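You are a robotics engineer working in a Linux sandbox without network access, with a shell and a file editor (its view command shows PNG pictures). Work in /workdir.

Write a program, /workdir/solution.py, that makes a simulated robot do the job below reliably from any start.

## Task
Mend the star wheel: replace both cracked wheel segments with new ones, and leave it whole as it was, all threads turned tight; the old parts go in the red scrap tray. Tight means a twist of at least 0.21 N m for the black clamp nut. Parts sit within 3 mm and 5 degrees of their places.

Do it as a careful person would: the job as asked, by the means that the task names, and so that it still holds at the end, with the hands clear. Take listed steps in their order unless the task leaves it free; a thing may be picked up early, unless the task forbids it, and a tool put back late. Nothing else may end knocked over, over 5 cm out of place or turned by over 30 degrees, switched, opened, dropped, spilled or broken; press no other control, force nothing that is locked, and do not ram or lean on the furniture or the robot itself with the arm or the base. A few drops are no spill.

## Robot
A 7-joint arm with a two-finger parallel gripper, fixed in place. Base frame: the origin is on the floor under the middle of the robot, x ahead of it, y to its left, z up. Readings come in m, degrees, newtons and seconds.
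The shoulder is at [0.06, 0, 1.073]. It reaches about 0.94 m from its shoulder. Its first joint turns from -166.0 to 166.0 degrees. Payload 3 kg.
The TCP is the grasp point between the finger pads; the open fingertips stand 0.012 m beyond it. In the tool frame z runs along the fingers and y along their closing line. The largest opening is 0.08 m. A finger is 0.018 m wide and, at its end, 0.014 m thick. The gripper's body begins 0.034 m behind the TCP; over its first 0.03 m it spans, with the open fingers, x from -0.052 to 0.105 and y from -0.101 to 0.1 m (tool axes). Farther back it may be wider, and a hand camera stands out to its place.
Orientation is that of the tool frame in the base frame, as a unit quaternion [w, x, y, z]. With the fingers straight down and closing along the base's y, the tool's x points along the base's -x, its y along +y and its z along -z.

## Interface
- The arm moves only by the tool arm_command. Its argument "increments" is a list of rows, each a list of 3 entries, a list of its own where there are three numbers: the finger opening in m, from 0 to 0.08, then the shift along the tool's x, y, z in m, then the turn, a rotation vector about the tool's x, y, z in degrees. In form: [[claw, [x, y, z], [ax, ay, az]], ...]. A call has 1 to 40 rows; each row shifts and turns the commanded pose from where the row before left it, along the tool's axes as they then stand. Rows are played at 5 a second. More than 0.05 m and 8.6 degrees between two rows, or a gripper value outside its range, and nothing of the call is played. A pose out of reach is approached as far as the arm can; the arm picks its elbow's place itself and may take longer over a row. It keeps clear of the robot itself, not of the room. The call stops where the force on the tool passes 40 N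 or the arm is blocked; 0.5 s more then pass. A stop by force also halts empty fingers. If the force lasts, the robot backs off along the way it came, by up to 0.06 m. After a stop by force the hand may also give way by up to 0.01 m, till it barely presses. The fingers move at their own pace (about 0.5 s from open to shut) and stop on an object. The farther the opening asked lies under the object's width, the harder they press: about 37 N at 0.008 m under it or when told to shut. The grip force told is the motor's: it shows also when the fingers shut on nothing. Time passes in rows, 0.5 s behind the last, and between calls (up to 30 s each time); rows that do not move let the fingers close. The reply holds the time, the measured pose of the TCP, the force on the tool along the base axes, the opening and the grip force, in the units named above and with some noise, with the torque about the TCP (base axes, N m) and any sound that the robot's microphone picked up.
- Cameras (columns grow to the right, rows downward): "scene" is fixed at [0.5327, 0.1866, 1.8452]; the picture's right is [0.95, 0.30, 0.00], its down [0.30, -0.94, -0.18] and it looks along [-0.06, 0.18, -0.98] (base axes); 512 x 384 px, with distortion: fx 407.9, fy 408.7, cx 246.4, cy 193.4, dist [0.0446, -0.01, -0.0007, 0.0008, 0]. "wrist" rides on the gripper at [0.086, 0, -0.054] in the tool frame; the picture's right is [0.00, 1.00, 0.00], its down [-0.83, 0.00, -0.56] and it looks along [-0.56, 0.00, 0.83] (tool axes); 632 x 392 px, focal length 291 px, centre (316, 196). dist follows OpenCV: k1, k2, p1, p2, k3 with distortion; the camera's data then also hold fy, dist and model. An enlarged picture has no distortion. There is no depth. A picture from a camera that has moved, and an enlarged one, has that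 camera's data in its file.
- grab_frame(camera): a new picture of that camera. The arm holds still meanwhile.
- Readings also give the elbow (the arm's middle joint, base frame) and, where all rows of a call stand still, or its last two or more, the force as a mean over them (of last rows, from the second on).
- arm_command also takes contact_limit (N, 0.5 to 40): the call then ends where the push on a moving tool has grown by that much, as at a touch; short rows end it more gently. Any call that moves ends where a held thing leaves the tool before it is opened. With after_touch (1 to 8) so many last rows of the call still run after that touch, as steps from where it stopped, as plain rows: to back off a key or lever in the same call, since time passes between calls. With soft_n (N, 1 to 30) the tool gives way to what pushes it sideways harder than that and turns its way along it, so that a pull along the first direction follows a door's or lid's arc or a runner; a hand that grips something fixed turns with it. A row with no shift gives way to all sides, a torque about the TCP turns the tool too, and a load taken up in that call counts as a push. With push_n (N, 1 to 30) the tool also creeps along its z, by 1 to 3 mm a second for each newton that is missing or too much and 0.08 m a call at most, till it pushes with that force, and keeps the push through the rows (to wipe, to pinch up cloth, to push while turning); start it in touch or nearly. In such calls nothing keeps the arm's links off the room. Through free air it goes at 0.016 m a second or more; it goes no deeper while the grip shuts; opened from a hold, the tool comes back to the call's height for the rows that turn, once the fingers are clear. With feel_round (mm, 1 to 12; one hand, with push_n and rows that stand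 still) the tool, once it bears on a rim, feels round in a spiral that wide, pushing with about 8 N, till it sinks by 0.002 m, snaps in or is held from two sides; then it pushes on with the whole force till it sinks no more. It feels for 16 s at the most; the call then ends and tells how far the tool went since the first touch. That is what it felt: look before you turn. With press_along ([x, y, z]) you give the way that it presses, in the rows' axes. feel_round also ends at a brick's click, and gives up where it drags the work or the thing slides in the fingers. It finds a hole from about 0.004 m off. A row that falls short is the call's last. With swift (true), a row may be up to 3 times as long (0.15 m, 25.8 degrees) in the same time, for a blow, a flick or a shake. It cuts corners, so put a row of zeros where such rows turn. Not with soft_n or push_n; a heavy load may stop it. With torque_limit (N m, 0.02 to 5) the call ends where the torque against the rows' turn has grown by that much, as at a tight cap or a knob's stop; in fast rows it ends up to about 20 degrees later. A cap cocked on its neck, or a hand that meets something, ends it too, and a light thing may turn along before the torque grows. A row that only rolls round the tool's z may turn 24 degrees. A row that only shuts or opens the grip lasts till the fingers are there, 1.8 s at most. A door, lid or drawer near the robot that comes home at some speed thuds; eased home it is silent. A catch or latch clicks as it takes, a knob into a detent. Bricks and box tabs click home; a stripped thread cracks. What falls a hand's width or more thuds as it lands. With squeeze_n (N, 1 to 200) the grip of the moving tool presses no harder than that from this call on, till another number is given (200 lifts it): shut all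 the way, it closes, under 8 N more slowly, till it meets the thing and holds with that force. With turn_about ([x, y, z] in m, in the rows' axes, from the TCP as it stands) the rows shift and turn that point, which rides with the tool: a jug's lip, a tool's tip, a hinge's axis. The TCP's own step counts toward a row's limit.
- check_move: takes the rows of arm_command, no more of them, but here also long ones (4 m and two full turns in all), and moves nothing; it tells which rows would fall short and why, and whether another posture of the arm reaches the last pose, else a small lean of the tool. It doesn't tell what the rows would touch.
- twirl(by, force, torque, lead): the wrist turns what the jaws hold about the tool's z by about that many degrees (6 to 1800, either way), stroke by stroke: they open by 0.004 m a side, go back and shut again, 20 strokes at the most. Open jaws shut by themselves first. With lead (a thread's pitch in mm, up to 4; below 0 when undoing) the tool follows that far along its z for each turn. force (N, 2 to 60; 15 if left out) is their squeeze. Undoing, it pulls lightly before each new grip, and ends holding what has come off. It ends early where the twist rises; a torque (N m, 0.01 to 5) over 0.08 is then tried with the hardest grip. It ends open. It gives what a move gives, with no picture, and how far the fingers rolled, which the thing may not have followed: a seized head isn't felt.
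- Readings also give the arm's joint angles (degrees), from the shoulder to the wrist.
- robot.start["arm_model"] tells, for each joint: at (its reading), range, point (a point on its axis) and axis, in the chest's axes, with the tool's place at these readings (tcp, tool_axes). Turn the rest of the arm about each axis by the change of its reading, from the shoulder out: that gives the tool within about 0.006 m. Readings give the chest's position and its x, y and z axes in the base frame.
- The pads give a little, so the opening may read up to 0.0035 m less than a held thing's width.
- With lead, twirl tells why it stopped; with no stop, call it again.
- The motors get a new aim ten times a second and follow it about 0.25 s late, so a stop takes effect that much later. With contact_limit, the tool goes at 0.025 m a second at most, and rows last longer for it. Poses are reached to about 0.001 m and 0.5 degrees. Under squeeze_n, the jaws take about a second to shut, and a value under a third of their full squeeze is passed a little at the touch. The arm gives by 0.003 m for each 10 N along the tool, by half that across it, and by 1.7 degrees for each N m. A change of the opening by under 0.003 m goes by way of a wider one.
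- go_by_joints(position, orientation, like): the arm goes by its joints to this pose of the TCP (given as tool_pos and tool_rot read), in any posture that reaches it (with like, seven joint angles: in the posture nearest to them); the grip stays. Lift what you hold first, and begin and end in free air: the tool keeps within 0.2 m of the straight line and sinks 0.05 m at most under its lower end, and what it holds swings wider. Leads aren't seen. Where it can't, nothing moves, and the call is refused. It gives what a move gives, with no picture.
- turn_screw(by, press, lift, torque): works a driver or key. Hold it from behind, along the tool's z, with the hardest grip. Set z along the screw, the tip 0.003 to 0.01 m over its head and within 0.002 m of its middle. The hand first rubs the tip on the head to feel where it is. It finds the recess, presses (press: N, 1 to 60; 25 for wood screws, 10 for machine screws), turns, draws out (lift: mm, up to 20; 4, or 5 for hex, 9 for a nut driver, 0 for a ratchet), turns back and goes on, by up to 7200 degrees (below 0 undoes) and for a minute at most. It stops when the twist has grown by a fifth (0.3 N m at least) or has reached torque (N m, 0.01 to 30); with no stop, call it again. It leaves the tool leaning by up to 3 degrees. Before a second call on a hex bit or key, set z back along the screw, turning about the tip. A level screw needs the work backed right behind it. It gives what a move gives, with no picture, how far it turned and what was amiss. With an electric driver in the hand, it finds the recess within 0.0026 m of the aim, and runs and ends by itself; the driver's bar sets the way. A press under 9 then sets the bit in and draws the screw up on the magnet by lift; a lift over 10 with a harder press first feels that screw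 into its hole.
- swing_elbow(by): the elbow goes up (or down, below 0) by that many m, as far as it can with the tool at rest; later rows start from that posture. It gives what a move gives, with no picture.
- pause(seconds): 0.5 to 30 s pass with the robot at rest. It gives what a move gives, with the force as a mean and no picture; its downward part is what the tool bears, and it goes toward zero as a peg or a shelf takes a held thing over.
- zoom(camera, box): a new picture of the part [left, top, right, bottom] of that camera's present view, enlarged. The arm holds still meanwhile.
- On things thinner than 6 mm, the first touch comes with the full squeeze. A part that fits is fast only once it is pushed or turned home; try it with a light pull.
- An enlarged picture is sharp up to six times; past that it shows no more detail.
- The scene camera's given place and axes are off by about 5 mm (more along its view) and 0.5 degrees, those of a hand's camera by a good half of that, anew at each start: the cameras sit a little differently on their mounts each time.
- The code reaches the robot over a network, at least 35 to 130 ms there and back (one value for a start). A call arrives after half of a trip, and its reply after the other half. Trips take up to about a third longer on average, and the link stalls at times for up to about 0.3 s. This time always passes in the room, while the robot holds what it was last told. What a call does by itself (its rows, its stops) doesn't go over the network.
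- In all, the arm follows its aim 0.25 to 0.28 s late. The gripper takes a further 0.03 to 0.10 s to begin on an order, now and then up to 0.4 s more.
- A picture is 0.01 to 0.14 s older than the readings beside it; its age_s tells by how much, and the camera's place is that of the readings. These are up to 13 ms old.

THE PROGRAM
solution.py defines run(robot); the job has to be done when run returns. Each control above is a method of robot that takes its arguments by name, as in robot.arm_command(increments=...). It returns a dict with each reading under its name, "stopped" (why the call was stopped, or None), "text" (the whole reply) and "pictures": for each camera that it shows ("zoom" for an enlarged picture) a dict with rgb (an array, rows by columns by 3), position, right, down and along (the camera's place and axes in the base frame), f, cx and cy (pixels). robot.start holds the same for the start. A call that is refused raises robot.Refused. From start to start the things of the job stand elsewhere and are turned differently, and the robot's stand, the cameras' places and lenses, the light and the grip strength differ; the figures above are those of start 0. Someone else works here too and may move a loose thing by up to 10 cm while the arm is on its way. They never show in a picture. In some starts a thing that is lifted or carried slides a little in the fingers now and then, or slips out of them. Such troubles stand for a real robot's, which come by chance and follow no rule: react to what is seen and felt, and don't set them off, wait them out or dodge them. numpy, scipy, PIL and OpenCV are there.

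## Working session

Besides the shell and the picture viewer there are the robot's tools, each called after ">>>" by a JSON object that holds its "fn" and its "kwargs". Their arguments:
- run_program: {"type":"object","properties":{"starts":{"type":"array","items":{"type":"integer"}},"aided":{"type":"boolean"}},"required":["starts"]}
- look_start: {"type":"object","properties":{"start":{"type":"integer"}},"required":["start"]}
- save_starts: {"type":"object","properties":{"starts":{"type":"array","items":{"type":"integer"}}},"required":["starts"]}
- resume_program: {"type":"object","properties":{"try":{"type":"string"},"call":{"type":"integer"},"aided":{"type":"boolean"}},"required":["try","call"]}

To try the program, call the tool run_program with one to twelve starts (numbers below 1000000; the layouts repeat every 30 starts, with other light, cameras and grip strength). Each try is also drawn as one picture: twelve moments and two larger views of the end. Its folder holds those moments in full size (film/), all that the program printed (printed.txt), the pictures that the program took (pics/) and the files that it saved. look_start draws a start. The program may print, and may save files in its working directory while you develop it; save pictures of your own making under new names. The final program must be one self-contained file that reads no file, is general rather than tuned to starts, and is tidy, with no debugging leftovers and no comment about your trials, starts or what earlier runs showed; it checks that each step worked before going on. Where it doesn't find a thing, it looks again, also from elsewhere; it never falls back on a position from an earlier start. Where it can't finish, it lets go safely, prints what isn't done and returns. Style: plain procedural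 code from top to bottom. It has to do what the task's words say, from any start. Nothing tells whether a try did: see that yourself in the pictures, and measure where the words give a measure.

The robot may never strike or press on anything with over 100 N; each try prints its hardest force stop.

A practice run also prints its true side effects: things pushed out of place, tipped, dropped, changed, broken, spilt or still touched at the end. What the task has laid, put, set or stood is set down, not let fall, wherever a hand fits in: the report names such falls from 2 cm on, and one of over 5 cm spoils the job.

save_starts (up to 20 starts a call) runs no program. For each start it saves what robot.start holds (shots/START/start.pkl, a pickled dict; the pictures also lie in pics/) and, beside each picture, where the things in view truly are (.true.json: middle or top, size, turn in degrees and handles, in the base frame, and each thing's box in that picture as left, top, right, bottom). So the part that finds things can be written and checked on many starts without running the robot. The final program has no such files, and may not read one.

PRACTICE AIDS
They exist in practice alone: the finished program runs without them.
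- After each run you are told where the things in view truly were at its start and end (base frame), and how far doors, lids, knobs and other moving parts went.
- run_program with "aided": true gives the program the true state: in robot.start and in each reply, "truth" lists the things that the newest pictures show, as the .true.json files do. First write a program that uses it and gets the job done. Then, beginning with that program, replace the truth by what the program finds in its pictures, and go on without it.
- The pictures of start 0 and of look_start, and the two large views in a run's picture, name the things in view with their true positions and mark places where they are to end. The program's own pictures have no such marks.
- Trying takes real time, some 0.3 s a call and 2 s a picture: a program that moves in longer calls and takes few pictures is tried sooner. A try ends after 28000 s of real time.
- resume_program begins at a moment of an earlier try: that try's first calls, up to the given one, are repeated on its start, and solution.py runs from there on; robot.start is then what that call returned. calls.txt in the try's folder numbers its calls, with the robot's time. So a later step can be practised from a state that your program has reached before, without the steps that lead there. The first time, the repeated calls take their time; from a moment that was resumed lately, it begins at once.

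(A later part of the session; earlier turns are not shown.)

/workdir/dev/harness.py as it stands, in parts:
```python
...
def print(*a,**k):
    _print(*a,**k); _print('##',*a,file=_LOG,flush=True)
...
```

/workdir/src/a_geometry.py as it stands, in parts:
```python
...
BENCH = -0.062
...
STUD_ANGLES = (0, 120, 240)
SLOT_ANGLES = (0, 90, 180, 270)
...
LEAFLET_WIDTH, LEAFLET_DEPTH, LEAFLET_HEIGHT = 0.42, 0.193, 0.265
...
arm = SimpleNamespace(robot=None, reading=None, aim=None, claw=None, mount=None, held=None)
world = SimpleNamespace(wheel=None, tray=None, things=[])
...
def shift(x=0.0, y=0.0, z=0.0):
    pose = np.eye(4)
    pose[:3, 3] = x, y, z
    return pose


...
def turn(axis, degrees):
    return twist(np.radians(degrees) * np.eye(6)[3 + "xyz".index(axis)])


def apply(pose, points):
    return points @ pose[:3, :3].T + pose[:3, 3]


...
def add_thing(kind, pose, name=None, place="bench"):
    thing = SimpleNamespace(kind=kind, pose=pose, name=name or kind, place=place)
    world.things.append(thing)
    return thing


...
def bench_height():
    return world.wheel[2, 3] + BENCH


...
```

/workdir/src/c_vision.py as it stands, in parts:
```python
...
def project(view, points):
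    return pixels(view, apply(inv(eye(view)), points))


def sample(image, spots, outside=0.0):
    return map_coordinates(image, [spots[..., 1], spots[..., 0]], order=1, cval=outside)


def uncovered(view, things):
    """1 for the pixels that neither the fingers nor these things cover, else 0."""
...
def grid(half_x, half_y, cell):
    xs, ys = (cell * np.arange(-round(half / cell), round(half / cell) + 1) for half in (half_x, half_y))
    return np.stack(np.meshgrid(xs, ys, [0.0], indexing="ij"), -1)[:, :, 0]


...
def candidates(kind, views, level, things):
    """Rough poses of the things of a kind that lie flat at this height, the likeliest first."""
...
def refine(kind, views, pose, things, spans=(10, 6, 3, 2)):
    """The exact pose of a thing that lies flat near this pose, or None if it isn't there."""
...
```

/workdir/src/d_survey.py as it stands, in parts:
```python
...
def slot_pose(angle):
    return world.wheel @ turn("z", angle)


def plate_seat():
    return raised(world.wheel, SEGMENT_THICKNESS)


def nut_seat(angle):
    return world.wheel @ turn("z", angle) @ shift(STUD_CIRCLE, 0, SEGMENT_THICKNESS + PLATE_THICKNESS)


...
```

>>> {"fn": "run_program", "kwargs": {"starts": [2,7,9,12,14,17,22,24,27,28], "aided": true}}

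```text
start 2: the program ran to its end; ended at 48 s after 34 calls; force stops 0; side effects: none; picture: runs/016_start2/film.png
truly, at the start (base frame, m): blue wheel segment middle [0.594, 0.452, 0.81], turned -45.0 degrees; blue wheel segment middle [0.45, 0.493, 0.748], turned -153.0 degrees; blue wheel segment middle [0.18, 0.633, 0.748], turned -75.0 degrees; blue wheel segment middle [0.594, 0.333, 0.81], turned -135.0 degrees; round clamp plate middle [0.534, 0.392, 0.846], turned -45.0 degrees; black clamp nut middle [0.565, 0.424, 0.836], turned -45.0 degrees; black clamp nut middle [0.491, 0.404, 0.836], turned -45.0 degrees; black clamp nut middle [0.545, 0.35, 0.836], turned -45.0 degrees; cracked wheel segment middle [0.474, 0.452, 0.81], turned 45.0 degrees; cracked wheel segment middle [0.474, 0.333, 0.81], turned 135.0 degrees; red scrap tray top [0.746, 0.18, 0.744], turned -45.0 degrees
truly, at the end (base frame, m): blue wheel segment middle [0.594, 0.452, 0.81], turned -45.0 degrees; blue wheel segment middle [0.45, 0.493, 0.748], turned -153.0 degrees; blue wheel segment middle [0.594, 0.333, 0.81], turned -135.0 degrees; round clamp plate middle [0.534, 0.392, 0.846], turned -45.0 degrees; black clamp nut middle [0.565, 0.424, 0.836], turned -45.0 degrees; black clamp nut middle [0.491, 0.404, 0.836], turned -45.0 degrees; black clamp nut middle [0.545, 0.35, 0.836], turned -45.0 degrees; cracked wheel segment middle [0.474, 0.452, 0.81], turned 45.0 degrees; cracked wheel segment middle [0.474, 0.333, 0.81], turned 135.0 degrees; red scrap tray top [0.746, 0.18, 0.744], turned -45.0 degrees; leaflet middle [0.744, 0.648, 0.873], turned -54.0 degrees
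True
[0.5339 0.3924 0.8025] 44.92 [ 3.6 -0.8 -3.9] [np.False_, np.True_, np.True_, np.False_]

start 7: the program ran to its end; ended at 50 s after 32 calls; force stops 0; side effects: none; picture: runs/016_start7/film.png
truly, at the start (base frame, m): blue wheel segment middle [0.629, 0.417, 0.81], turned -45.0 degrees; blue wheel segment middle [0.435, 0.703, 0.748], turned -63.0 degrees; blue wheel segment middle [0.31, 0.507, 0.748], turned -85.0 degrees; blue wheel segment middle [0.629, 0.297, 0.81], turned -135.0 degrees; round clamp plate middle [0.569, 0.357, 0.846], turned -45.0 degrees; black clamp nut middle [0.6, 0.388, 0.836], turned -45.0 degrees; black clamp nut middle [0.527, 0.369, 0.836], turned -45.0 degrees; black clamp nut middle [0.581, 0.315, 0.836], turned -45.0 degrees; cracked wheel segment middle [0.509, 0.417, 0.81], turned 45.0 degrees; cracked wheel segment middle [0.509, 0.297, 0.81], turned 135.0 degrees; red scrap tray top [0.781, 0.145, 0.744], turned -45.0 degrees
truly, at the end (base frame, m): blue wheel segment middle [0.629, 0.417, 0.81], turned -45.0 degrees; blue wheel segment middle [0.435, 0.703, 0.748], turned -63.0 degrees; blue wheel segment middle [0.629, 0.297, 0.81], turned -135.0 degrees; round clamp plate middle [0.569, 0.357, 0.846], turned -45.0 degrees; black clamp nut middle [0.6, 0.388, 0.836], turned -45.0 degrees; black clamp nut middle [0.527, 0.369, 0.836], turned -45.0 degrees; black clamp nut middle [0.581, 0.315, 0.836], turned -45.0 degrees; cracked wheel segment middle [0.509, 0.417, 0.81], turned 45.0 degrees; cracked wheel segment middle [0.509, 0.297, 0.81], turned 135.0 degrees; red scrap tray top [0.781, 0.145, 0.744], turned -45.0 degrees; leaflet middle [0.808, 0.585, 0.873], turned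 -41.0 degrees; red scrap tray middle [0.781, 0.145, 0.757], turned -45.0 degrees
True
[0.5692 0.3572 0.8026] 45.06 [0.2 0.6 0.8] [np.False_, np.True_, np.True_, np.False_]

start 9: the program ran to its end; ended at 48 s after 34 calls; force stops 0; side effects: none; picture: runs/016_start9/film.png
truly, at the start (base frame, m): blue wheel segment middle [0.558, 0.417, 0.81], turned -45.0 degrees; blue wheel segment middle [0.285, 0.556, 0.748], turned -116.0 degrees; blue wheel segment middle [0.586, 0.469, 0.748], turned -59.0 degrees; blue wheel segment middle [0.558, 0.297, 0.81], turned -135.0 degrees; round clamp plate middle [0.499, 0.357, 0.846], turned -45.0 degrees; black clamp nut middle [0.53, 0.388, 0.836], turned -45.0 degrees; black clamp nut middle [0.456, 0.368, 0.836], turned -45.0 degrees; black clamp nut middle [0.51, 0.315, 0.836], turned -45.0 degrees; cracked wheel segment middle [0.439, 0.417, 0.81], turned 45.0 degrees; cracked wheel segment middle [0.439, 0.297, 0.81], turned 135.0 degrees; red scrap tray top [0.711, 0.145, 0.744], turned -45.0 degrees
truly, at the end (base frame, m): blue wheel segment middle [0.558, 0.417, 0.81], turned -45.0 degrees; blue wheel segment middle [0.285, 0.556, 0.748], turned -116.0 degrees; blue wheel segment middle [0.586, 0.469, 0.748], turned -59.0 degrees; blue wheel segment middle [0.558, 0.297, 0.81], turned -135.0 degrees; round clamp plate middle [0.499, 0.357, 0.846], turned -45.0 degrees; black clamp nut middle [0.53, 0.388, 0.836], turned -45.0 degrees; black clamp nut middle [0.456, 0.368, 0.836], turned -45.0 degrees; black clamp nut middle [0.51, 0.315, 0.836], turned -45.0 degrees; cracked wheel segment middle [0.439, 0.417, 0.81], turned 45.0 degrees; cracked wheel segment middle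 [0.439, 0.297, 0.81], turned 135.0 degrees; red scrap tray top [0.711, 0.145, 0.744], turned -45.0 degrees; leaflet middle [0.708, 0.632, 0.873], turned -40.0 degrees; red scrap tray middle [0.711, 0.145, 0.757], turned -45.0 degrees
True
[0.4986 0.3571 0.802 ] 44.93 [ 0.5  1.2 -0.6] [np.False_, np.True_, np.True_, np.False_]

start 12: the program ran to its end; ended at 48 s after 34 calls; force stops 0; side effects: none; picture: runs/016_start12/film.png
truly, at the start (base frame, m): blue wheel segment middle [0.452, 0.452, 0.81], turned -45.0 degrees; blue wheel segment middle [0.201, 0.794, 0.748], turned -77.0 degrees; blue wheel segment middle [0.26, 0.501, 0.748], turned 59.0 degrees; blue wheel segment middle [0.452, 0.333, 0.81], turned -135.0 degrees; round clamp plate middle [0.392, 0.393, 0.846], turned -45.0 degrees; black clamp nut middle [0.423, 0.424, 0.836], turned -45.0 degrees; black clamp nut middle [0.35, 0.404, 0.836], turned -45.0 degrees; black clamp nut middle [0.404, 0.35, 0.836], turned -45.0 degrees; cracked wheel segment middle [0.333, 0.452, 0.81], turned 45.0 degrees; cracked wheel segment middle [0.333, 0.333, 0.81], turned 135.0 degrees; red scrap tray top [0.605, 0.18, 0.744], turned -45.0 degrees
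truly, at the end (base frame, m): blue wheel segment middle [0.452, 0.452, 0.81], turned -45.0 degrees; blue wheel segment middle [0.201, 0.794, 0.748], turned -77.0 degrees; blue wheel segment middle [0.26, 0.501, 0.748], turned 59.0 degrees; blue wheel segment middle [0.452, 0.333, 0.81], turned -135.0 degrees; round clamp plate middle [0.392, 0.393, 0.846], turned -45.0 degrees; black clamp nut middle [0.423, 0.424, 0.836], turned -45.0 degrees; black clamp nut middle [0.35, 0.404, 0.836], turned -45.0 degrees; black clamp nut middle [0.404, 0.35, 0.836], turned -45.0 degrees; cracked wheel segment middle [0.333, 0.452, 0.81], turned 45.0 degrees; cracked wheel segment middle [0.333, 0.333, 0.81], turned 135.0 degrees; red scrap tray top [0.605, 0.18, 0.744], turned -45.0 degrees; leaflet middle [0.585, 0.67, 0.873], turned -37.0 degrees; red scrap tray middle [0.605, 0.18, 0.757], turned -45.0 degrees
True
[0.3924 0.3924 0.802 ] 44.81 [-2.4  0.5  2.4] [np.False_, np.True_, np.True_, np.False_]

start 14: the program ran to its end; ended at 48 s after 34 calls; force stops 0; side effects: none; picture: runs/016_start14/film.png
truly, at the start (base frame, m): blue wheel segment middle [0.488, 0.417, 0.81], turned -45.0 degrees; blue wheel segment middle [0.246, 0.382, 0.748], turned 105.0 degrees; blue wheel segment middle [0.118, 0.671, 0.748], turned 4.0 degrees; blue wheel segment middle [0.488, 0.297, 0.81], turned -135.0 degrees; round clamp plate middle [0.428, 0.357, 0.846], turned -45.0 degrees; black clamp nut middle [0.459, 0.388, 0.836], turned -45.0 degrees; black clamp nut middle [0.385, 0.368, 0.836], turned -45.0 degrees; black clamp nut middle [0.439, 0.315, 0.836], turned -45.0 degrees; cracked wheel segment middle [0.368, 0.417, 0.81], turned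 45.0 degrees; cracked wheel segment middle [0.368, 0.297, 0.81], turned 135.0 degrees; red scrap tray top [0.64, 0.145, 0.744], turned -45.0 degrees
truly, at the end (base frame, m): blue wheel segment middle [0.488, 0.417, 0.81], turned -45.0 degrees; blue wheel segment middle [0.246, 0.382, 0.748], turned 105.0 degrees; blue wheel segment middle [0.118, 0.671, 0.748], turned 4.0 degrees; blue wheel segment middle [0.488, 0.297, 0.81], turned -135.0 degrees; round clamp plate middle [0.428, 0.357, 0.846], turned -45.0 degrees; black clamp nut middle [0.459, 0.388, 0.836], turned -45.0 degrees; black clamp nut middle [0.385, 0.368, 0.836], turned -45.0 degrees; black clamp nut middle [0.439, 0.315, 0.836], turned -45.0 degrees; cracked wheel segment middle [0.368, 0.417, 0.81], turned 45.0 degrees; cracked wheel segment middle [0.368, 0.297, 0.81], turned 135.0 degrees; red scrap tray top [0.64, 0.145, 0.744], turned -45.0 degrees; leaflet middle [0.723, 0.523, 0.873], turned -42.0 degrees; red scrap tray middle [0.64, 0.145, 0.757], turned -45.0 degrees
True
[0.4279 0.357  0.8022] 45.04 [-3.2 -0.4  2.3] [np.False_, np.True_, np.True_, np.False_]

start 17: the program ran to its end; ended at 46 s after 32 calls; force stops 0; side effects: none; picture: runs/016_start17/film.png
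truly, at the start (base frame, m): blue wheel segment middle [0.594, 0.523, 0.81], turned -45.0 degrees; blue wheel segment middle [0.469, 0.628, 0.748], turned -138.0 degrees; blue wheel segment middle [0.265, 0.739, 0.748], turned 29.0 degrees; blue wheel segment middle [0.594, 0.403, 0.81], turned -135.0 degrees; round clamp plate middle [0.534, 0.463, 0.846], turned -45.0 degrees; black clamp nut middle [0.565, 0.494, 0.836], turned -45.0 degrees; black clamp nut middle [0.491, 0.475, 0.836], turned -45.0 degrees; black clamp nut middle [0.545, 0.421, 0.836], turned -45.0 degrees; cracked wheel segment middle [0.474, 0.523, 0.81], turned 45.0 degrees; cracked wheel segment middle [0.474, 0.403, 0.81], turned 135.0 degrees; red scrap tray top [0.746, 0.251, 0.744], turned -45.0 degrees
truly, at the end (base frame, m): blue wheel segment middle [0.594, 0.523, 0.81], turned -45.0 degrees; blue wheel segment middle [0.469, 0.628, 0.748], turned -138.0 degrees; blue wheel segment middle [0.265, 0.739, 0.748], turned 29.0 degrees; blue wheel segment middle [0.594, 0.403, 0.81], turned -135.0 degrees; round clamp plate middle [0.534, 0.463, 0.846], turned -45.0 degrees; black clamp nut middle [0.565, 0.494, 0.836], turned -45.0 degrees; black clamp nut middle [0.491, 0.475, 0.836], turned -45.0 degrees; black clamp nut middle [0.545, 0.421, 0.836], turned -45.0 degrees; cracked wheel segment middle [0.474, 0.523, 0.81], turned 45.0 degrees; cracked wheel segment middle [0.474, 0.403, 0.81], turned 135.0 degrees; red scrap tray top [0.746, 0.251, 0.744], turned -45.0 degrees; leaflet middle [0.795, 0.698, 0.873], turned -41.0 degrees; red scrap tray middle [0.746, 0.251, 0.757], turned -45.0 degrees
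True
[0.5339 0.4631 0.802 ] 44.96 [ 2.9 -3.1  0.4] [np.False_, np.True_, np.True_, np.False_]

start 22: the program ran to its end; ended at 51 s after 34 calls; force stops 0; side effects: none; picture: runs/016_start22/film.png
truly, at the start (base frame, m): blue wheel segment middle [0.523, 0.523, 0.81], turned -45.0 degrees; blue wheel segment middle [0.344, 0.779, 0.748], turned 153.0 degrees; blue wheel segment middle [0.149, 0.639, 0.748], turned 146.0 degrees; blue wheel segment middle [0.523, 0.403, 0.81], turned -135.0 degrees; round clamp plate middle [0.463, 0.463, 0.846], turned -45.0 degrees; black clamp nut middle [0.494, 0.494, 0.836], turned -45.0 degrees; black clamp nut middle [0.421, 0.475, 0.836], turned -45.0 degrees; black clamp nut middle [0.475, 0.421, 0.836], turned -45.0 degrees; cracked wheel segment middle [0.403, 0.523, 0.81], turned 45.0 degrees; cracked wheel segment middle [0.403, 0.403, 0.81], turned 135.0 degrees; red scrap tray top [0.675, 0.251, 0.744], turned -45.0 degrees; red scrap tray middle [0.675, 0.251, 0.757], turned -45.0 degrees
truly, at the end (base frame, m): blue wheel segment middle [0.523, 0.523, 0.81], turned -45.0 degrees; blue wheel segment middle [0.344, 0.779, 0.748], turned 153.0 degrees; blue wheel segment middle [0.149, 0.639, 0.748], turned 146.0 degrees; blue wheel segment middle [0.523, 0.403, 0.81], turned -135.0 degrees; round clamp plate middle [0.463, 0.463, 0.846], turned -45.0 degrees; black clamp nut middle [0.494, 0.494, 0.836], turned -45.0 degrees; black clamp nut middle [0.421, 0.475, 0.836], turned -45.0 degrees; black clamp nut middle [0.475, 0.421, 0.836], turned -45.0 degrees; cracked wheel segment middle [0.403, 0.523, 0.81], turned 45.0 degrees; cracked wheel segment middle [0.403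, 0.403, 0.81], turned 135.0 degrees; red scrap tray top [0.675, 0.251, 0.744], turned -45.0 degrees; leaflet middle [0.727, 0.676, 0.873], turned -38.0 degrees; red scrap tray middle [0.675, 0.251, 0.757], turned -45.0 degrees
True
[0.4631 0.4632 0.8022] 44.85 [-1.3 -2.9 -3.1] [np.False_, np.True_, np.True_, np.False_]

start 24: the program ran to its end; ended at 46 s after 32 calls; force stops 0; side effects: none; picture: runs/016_start24/film.png
truly, at the start (base frame, m): blue wheel segment middle [0.64, -0.1, 0.81], turned -90.0 degrees; blue wheel segment middle [0.689, 0.298, 0.748], turned 13.0 degrees; blue wheel segment middle [0.555, 0.127, 0.748], turned 173.0 degrees; blue wheel segment middle [0.555, -0.185, 0.81], turned 180.0 degrees; round clamp plate middle [0.555, -0.1, 0.846], turned -90.0 degrees; black clamp nut middle [0.599, -0.1, 0.836], turned -90.0 degrees; black clamp nut middle [0.533, -0.062, 0.836], turned -90.0 degrees; black clamp nut middle [0.533, -0.138, 0.836], turned -90.0 degrees; cracked wheel segment middle [0.555, -0.015, 0.81], turned 0.0 degrees; cracked wheel segment middle [0.47, -0.1, 0.81], turned 90.0 degrees; red scrap tray top [0.555, -0.4, 0.744], turned -90.0 degrees
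truly, at the end (base frame, m): blue wheel segment middle [0.64, -0.1, 0.81], turned -90.0 degrees; blue wheel segment middle [0.689, 0.298, 0.748], turned 13.0 degrees; blue wheel segment middle [0.555, 0.127, 0.748], turned 173.0 degrees; blue wheel segment middle [0.555, -0.185, 0.81], turned 180.0 degrees; round clamp plate middle [0.555, -0.1, 0.846], turned -90.0 degrees; black clamp nut middle [0.599, -0.1, 0.836], turned -90.0 degrees; black clamp nut middle [0.533, -0.062, 0.836], turned -90.0 degrees; black clamp nut middle [0.533, -0.138, 0.836], turned -90.0 degrees; cracked wheel segment middle [0.555, -0.015, 0.81], turned 0.0 degrees; cracked wheel segment middle [0.47, -0.1, 0.81], turned 90.0 degrees; red scrap tray top [0.555, -0.4, 0.744], turned -90.0 degrees; leaflet middle [0.841, -0.03, 0.873], turned -97.0 degrees; red scrap tray middle [0.555, -0.4, 0.757], turned -90.0 degrees
True
[ 0.5551 -0.1002  0.8019] -0.05 [-1.5 -2.1  4.6] [np.False_, np.True_, np.True_, np.False_]

start 27: the program ran to its end; ended at 49 s after 34 calls; force stops 0; side effects: none; picture: runs/016_start27/film.png
truly, at the start (base frame, m): blue wheel segment middle [0.523, 0.452, 0.81], turned -45.0 degrees; blue wheel segment middle [0.378, 0.562, 0.748], turned 145.0 degrees; blue wheel segment middle [0.273, 0.461, 0.748], turned -58.0 degrees; blue wheel segment middle [0.523, 0.333, 0.81], turned -135.0 degrees; round clamp plate middle [0.463, 0.392, 0.846], turned -45.0 degrees; black clamp nut middle [0.494, 0.424, 0.836], turned -45.0 degrees; black clamp nut middle [0.421, 0.404, 0.836], turned -45.0 degrees; black clamp nut middle [0.475, 0.35, 0.836], turned -45.0 degrees; cracked wheel segment middle [0.403, 0.452, 0.81], turned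 45.0 degrees; cracked wheel segment middle [0.403, 0.333, 0.81], turned 135.0 degrees; red scrap tray top [0.675, 0.18, 0.744], turned -45.0 degrees
truly, at the end (base frame, m): blue wheel segment middle [0.523, 0.452, 0.81], turned -45.0 degrees; blue wheel segment middle [0.378, 0.562, 0.748], turned 145.0 degrees; blue wheel segment middle [0.273, 0.461, 0.748], turned -58.0 degrees; blue wheel segment middle [0.523, 0.333, 0.81], turned -135.0 degrees; round clamp plate middle [0.463, 0.392, 0.846], turned -45.0 degrees; black clamp nut middle [0.494, 0.424, 0.836], turned -45.0 degrees; black clamp nut middle [0.421, 0.404, 0.836], turned -45.0 degrees; black clamp nut middle [0.475, 0.35, 0.836], turned -45.0 degrees; cracked wheel segment middle [0.403, 0.452, 0.81], turned 45.0 degrees; cracked wheel segment middle [0.403, 0.333, 0.81], turned 135.0 degrees; red scrap tray top [0.675, 0.18, 0.744], turned -45.0 degrees; leaflet middle [0.614, 0.649, 0.873], turned -52.0 degrees; red scrap tray middle [0.675, 0.18, 0.757], turned -45.0 degrees
True
[0.4631 0.3925 0.802 ] 45.02 [-3.5 -2.1 -0.4] [np.False_, np.True_, np.True_, np.False_]

start 28: the program ran to its end; ended at 48 s after 34 calls; force stops 0; side effects: none; picture: runs/016_start28/film.png
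truly, at the start (base frame, m): blue wheel segment middle [0.452, 0.523, 0.81], turned -45.0 degrees; blue wheel segment middle [0.28, 0.655, 0.748], turned 41.0 degrees; blue wheel segment middle [0.093, 0.585, 0.748], turned -62.0 degrees; blue wheel segment middle [0.452, 0.403, 0.81], turned -135.0 degrees; round clamp plate middle [0.392, 0.463, 0.846], turned -45.0 degrees; black clamp nut middle [0.424, 0.494, 0.836], turned -45.0 degrees; black clamp nut middle [0.35, 0.475, 0.836], turned -45.0 degrees; black clamp nut middle [0.404, 0.421, 0.836], turned -45.0 degrees; cracked wheel segment middle [0.333, 0.523, 0.81], turned 45.0 degrees; cracked wheel segment middle [0.333, 0.403, 0.81], turned 135.0 degrees; red scrap tray top [0.605, 0.251, 0.744], turned -45.0 degrees; leaflet middle [0.645, 0.62, 0.873], turned -49.0 degrees
truly, at the end (base frame, m): blue wheel segment middle [0.452, 0.523, 0.81], turned -45.0 degrees; blue wheel segment middle [0.28, 0.655, 0.748], turned 41.0 degrees; blue wheel segment middle [0.093, 0.585, 0.748], turned -62.0 degrees; blue wheel segment middle [0.452, 0.403, 0.81], turned -135.0 degrees; round clamp plate middle [0.392, 0.463, 0.846], turned -45.0 degrees; black clamp nut middle [0.424, 0.494, 0.836], turned -45.0 degrees; black clamp nut middle [0.35, 0.475, 0.836], turned -45.0 degrees; black clamp nut middle [0.404, 0.421, 0.836], turned -45.0 degrees; cracked wheel segment middle [0.333, 0.523, 0.81], turned 45.0 degrees; cracked wheel segment middle [0.333, 0.403, 0.81], turned 135.0 degrees; red scrap tray top [0.605, 0.251, 0.744], turned -45.0 degrees; leaflet middle [0.645, 0.62, 0.873], turned -49.0 degrees; red scrap tray middle [0.605, 0.251, 0.757], turned -45.0 degrees
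True
[0.3924 0.4632 0.8023] 44.97 [-5.7 -1.1  2.7] [np.False_, np.True_, np.True_, np.False_]
```

```bash
cd /workdir; cat >> src/d_survey.py <<'EOF'
def find_leaflet(views):
    """The pose of the lower edge of the pale sheet that leans back behind the wheel."""
    slope = np.array([LEAFLET_DEPTH, 0, LEAFLET_HEIGHT]) / np.hypot(LEAFLET_DEPTH, LEAFLET_HEIGHT)
    foot = [(y, 0.0, 0, 1) for y in np.linspace(-0.2, 0.2, 21)]
    sides = [(side * LEAFLET_WIDTH / 2, up, -side, 0) for side in (-1, 1) for up in np.linspace(0.02, 0.2, 7)]
    y, up, inward_y, inward_up = np.array(foot + sides).T
    border = np.outer(y, [0, 1, 0]) + np.outer(up, slope)
    inward = np.outer(inward_y, [0, 1, 0]) + np.outer(inward_up, slope)
    warmths = [cv2.dilate(cv2.GaussianBlur((view.rgb[..., 0] + 10) / (view.rgb[..., 2] + 10), (0, 0), 1.5), None)
               for view in views]
    masks = [uncovered(view, [thing for thing in world.things if thing.kind != "leaflet"]) for view in views]

    def scores(poses, width):
        total = 0
        for view, warmth, free in zip(views, warmths, masks):
            inner, outer = (project(view, np.array([apply(pose, border + side * width * inward) for pose in poses]))
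                            for side in (1, -1))
            step = np.clip(sample(warmth, inner) - sample(warmth, outer), -0.08, 0.08)
            total = total + (step * sample(free, inner) * sample(free, outer)).mean(1)
        return total

    pose = world.wheel @ shift(0.25, 0, BENCH)
    for spread, yaws, width in ((grid(0.18, 0.3, 0.012), range(-24, 25, 4), 0.012),
                                (grid(0.02, 0.02, 0.004), range(-5, 6), 0.005)):
        turns = [turn("z", yaw) for yaw in yaws]
        poses = [pose @ shift(*offset) @ swing for offset in spread.reshape(-1, 3) for swing in turns]
        marks = scores(poses, width)
        pose = poses[marks.argmax()]
    dbg("leaflet", marks.max())
    return pose if marks.max() > 0.03 else None


EOF
cat > dev/load.py <<'EOF'
import sys,pickle,json,time,glob
import numpy as np
exec(''.join(open(f).read() for f in sorted(glob.glob('/workdir/src/[a-z]_*.py'))))
np.set_printoptions(precision=3,suppress=True,linewidth=200)
def dbg(*a): print('#',*a,end=' ')
def yawof(T): return np.degrees(np.arctan2(T[1,0],T[0,0]))
def load_survey(s,run='016'):
    d=pickle.load(open(f'/workdir/runs/{run}_start{s}/survey.pkl','rb')); rec=pickle.load(open(f'/workdir/runs/{run}_start{s}/rec.pkl','rb'))
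    world.wheel=d['W']; arm.mount=d['mount']; world.things=[]; arm.held=None
    add_thing('stand',world.wheel,place='fixed')
    for a in SLOT_ANGLES: add_thing('segment',slot_pose(a),place='wheel')
    add_thing('plate',plate_seat(),place='wheel')
    for a in STUD_ANGLES: add_thing('nut',nut_seat(a),place='wheel')
    tr={}
    for _,_,r in rec:
        for t in r.get('truth',[]):
            if 'centre' in t: tr[t['name'],tuple(t['centre'])]=t
    return [SimpleNamespace(**v) for v in d['cal']],{k:SimpleNamespace(**v) for k,v in d['sweep']},list(tr.values())
EOF
cat > dev/t2.py <<'EOF'
exec(open('/workdir/dev/load.py').read())
for s in (2, 7, 9, 12, 14, 17, 22, 24, 27, 28):
    cal,sw,tr=load_survey(s); t0=time.time()
    V=[sw[k] for k in ((-0.13,0.3,0),(-0.13,0,0),(-0.13,-0.3,0)) if k in sw]
    L=find_leaflet(V); t=[t for t in tr if t['name']=='leaflet'][0]
    print(s,len(V),'leaf',((L@shift(LEAFLET_DEPTH/2))[:2,3]-t['centre'][:2])*1000,'%.1f'%(yawof(L)-t['yaw']-90),'%.1fs'%(time.time()-t0),end=' ')
    add_thing('leaflet',L)
    c=candidates('tray',V,bench_height(),world.things); T=refine('tray',V,c[0],world.things); t=[t for t in tr if 'tray' in t['name']][0]
    print('tray',None if T is None else ((T[:2,3]-t['centre'][:2])*1000,round((yawof(T)-t['yaw']+45)%90-45,1)))
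    for VV in (V,list(sw.values())):
      t0=time.time(); c=candidates('segment',VV,bench_height(),world.things); print('    ',len(c),'%.1fs'%(time.time()-t0),end=' ')
      for p in c:
        T=refine('segment',VV,p,world.things)
        if T is None: print('None',end=' '); continue
        m=(T@shift(0.085))[:2,3]; t=min((t for t in tr if 'segment' in t['name'] and t['centre'][2]<0.8),key=lambda t:norm(m-t['centre'][:2]))
        print(((m-t['centre'][:2])*1000).round(1),round((yawof(T)-t['yaw']-90+180)%360-180,1),end=' ')
      print(end='|')
    print()
EOF
python3 dev/t2.py
```

```text
# leaflet 0.12729663 2 3 leaf [ 1.56  -1.934] -1.1 1.4s tray (array([ 2.335, -0.264]), np.float64(-0.1))
     8 1.5s [0.8 1.1] 0.1 [ 1.3 -0.2] -0.2 None None None None None None |     8 1.6s [0.7 0.4] 0.2 [ 1.  -0.5] -0.0 None None None None [0.7 0.4] 0.3 None |
# leaflet 0.13468277 7 3 leaf [4.763 1.946] -0.9 1.4s tray (array([ 2.79 , -0.022]), np.float64(0.1))
     8 1.6s [0.6 0.5] -0.1 [-0.2  2.8] 0.2 None None None None None [-0.2  2.8] 0.2 |     8 1.5s [ 0.7 -0.2] -0.2 [0.3 1.2] 0.1 None None None None None [0.3 1.2] 0.1 |
# leaflet 0.15093356 9 3 leaf [ 4.32  -4.685] -0.1 1.3s tray (array([ 1.753, -2.115]), np.float64(-0.0))
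     8 1.3s [ 0.6 -0.3] 0.1 None None None [ 0.6 -0.3] 0.1 None None None |     8 1.6s [0.6 0.1] 0.1 [0.5 0.7] 0.4 None None None None [0.6 0.1] 0.1 [0.6 0.1] 0.1 |
# leaflet 0.14003521 12 3 leaf [ 5.244 -2.405] -1.2 1.3s tray (array([ 1.739, -1.193]), np.float64(-0.0))
     8 1.3s [-0.6 -0.2] 0.4 [1.2 0.5] -0.2 None None None None None [1.2 0.5] -0.2 |     8 1.5s [-0.7 -0.2] 0.3 [1.2 0.6] -0.1 None None None None [1.2 0.6] -0.2 None |
# leaflet 0.110523574 14 3 leaf [-4.253 -1.043] 1.0 1.3s tray (array([-1.562,  2.779]), np.float64(0.1))
     8 1.3s [-0.1 -0.1] 0.2 [-0.5  2.2] 0.2 None None None None None None |     8 1.4s [ 0.1 -0.5] 0.1 [-0.   1.5] -0.1 None None None None [-0.   1.5] -0.1 None |
# leaflet 0.14515276 17 3 leaf [-3.853  3.216] -0.0 1.2s tray (array([ 2.816, -0.883]), np.float64(0.1))
     8 1.3s [1.2 0.3] -0.4 [0.3 1.1] 0.0 None None None None None None |     8 1.5s [0.8 0. ] -0.3 None None [0.2 1.3] -0.1 None [0.8 0. ] -0.3 None [0.8 0. ] -0.3 |
# leaflet 0.13463393 22 3 leaf [3.079 4.533] -1.1 1.4s tray (array([ 2.336, -1.936]), np.float64(-0.1))
     8 1.4s [-0.3  0.5] -0.4 [ 0.4 -0.3] 0.4 None None None None None [-0.3  0.5] -0.4 |     8 1.5s [-0.3 -0.2] -0.2 [ 0.5 -0.2] 0.3 None None None None None [-0.3 -0.2] -0.2 |
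# leaflet 0.10811107 24 3 leaf [ 3.354 -3.739] -2.1 1.4s tray (array([ 1.042, -3.005]), np.float64(-0.1))
     8 1.3s [ 1.  -0.6] 0.3 [0.5 0.8] 0.3 None None None None None None |     8 1.4s [0.4 0. ] 0.4 [-0.   1.4] 0.2 None None None None None [-0.   1.4] 0.2 |
# leaflet 0.11097586 27 3 leaf [-0.024 -3.292] 0.0 1.2s tray (array([ 2.204, -0.977]), np.float64(-0.1))
     8 1.4s [0.6 0.6] -0.3 [ 0.7 -0.2] -0.3 None None None None None [ 0.7 -0.2] -0.3 |     8 1.5s [0.6 0.5] -0.2 [ 0.5 -0.3] -0.4 None None None None None [0.6 0.5] -0.3 |
# leaflet 0.1095377 28 3 leaf [-2.18   3.417] 2.0 1.3s tray (array([ 1.181, -1.401]), np.float64(-0.0))
     8 1.3s [0.8 0.6] 0.4 [-0.4 -0.2] 0.0 None None None [39.2 19.1] -29.8 None [-0.4 -0.2] 0.0 |     8 1.4s [-0.2 -0.2] -0.1 [0.8 0.6] 0.4 None None None None None [0.8 0.6] 0.4 |
```

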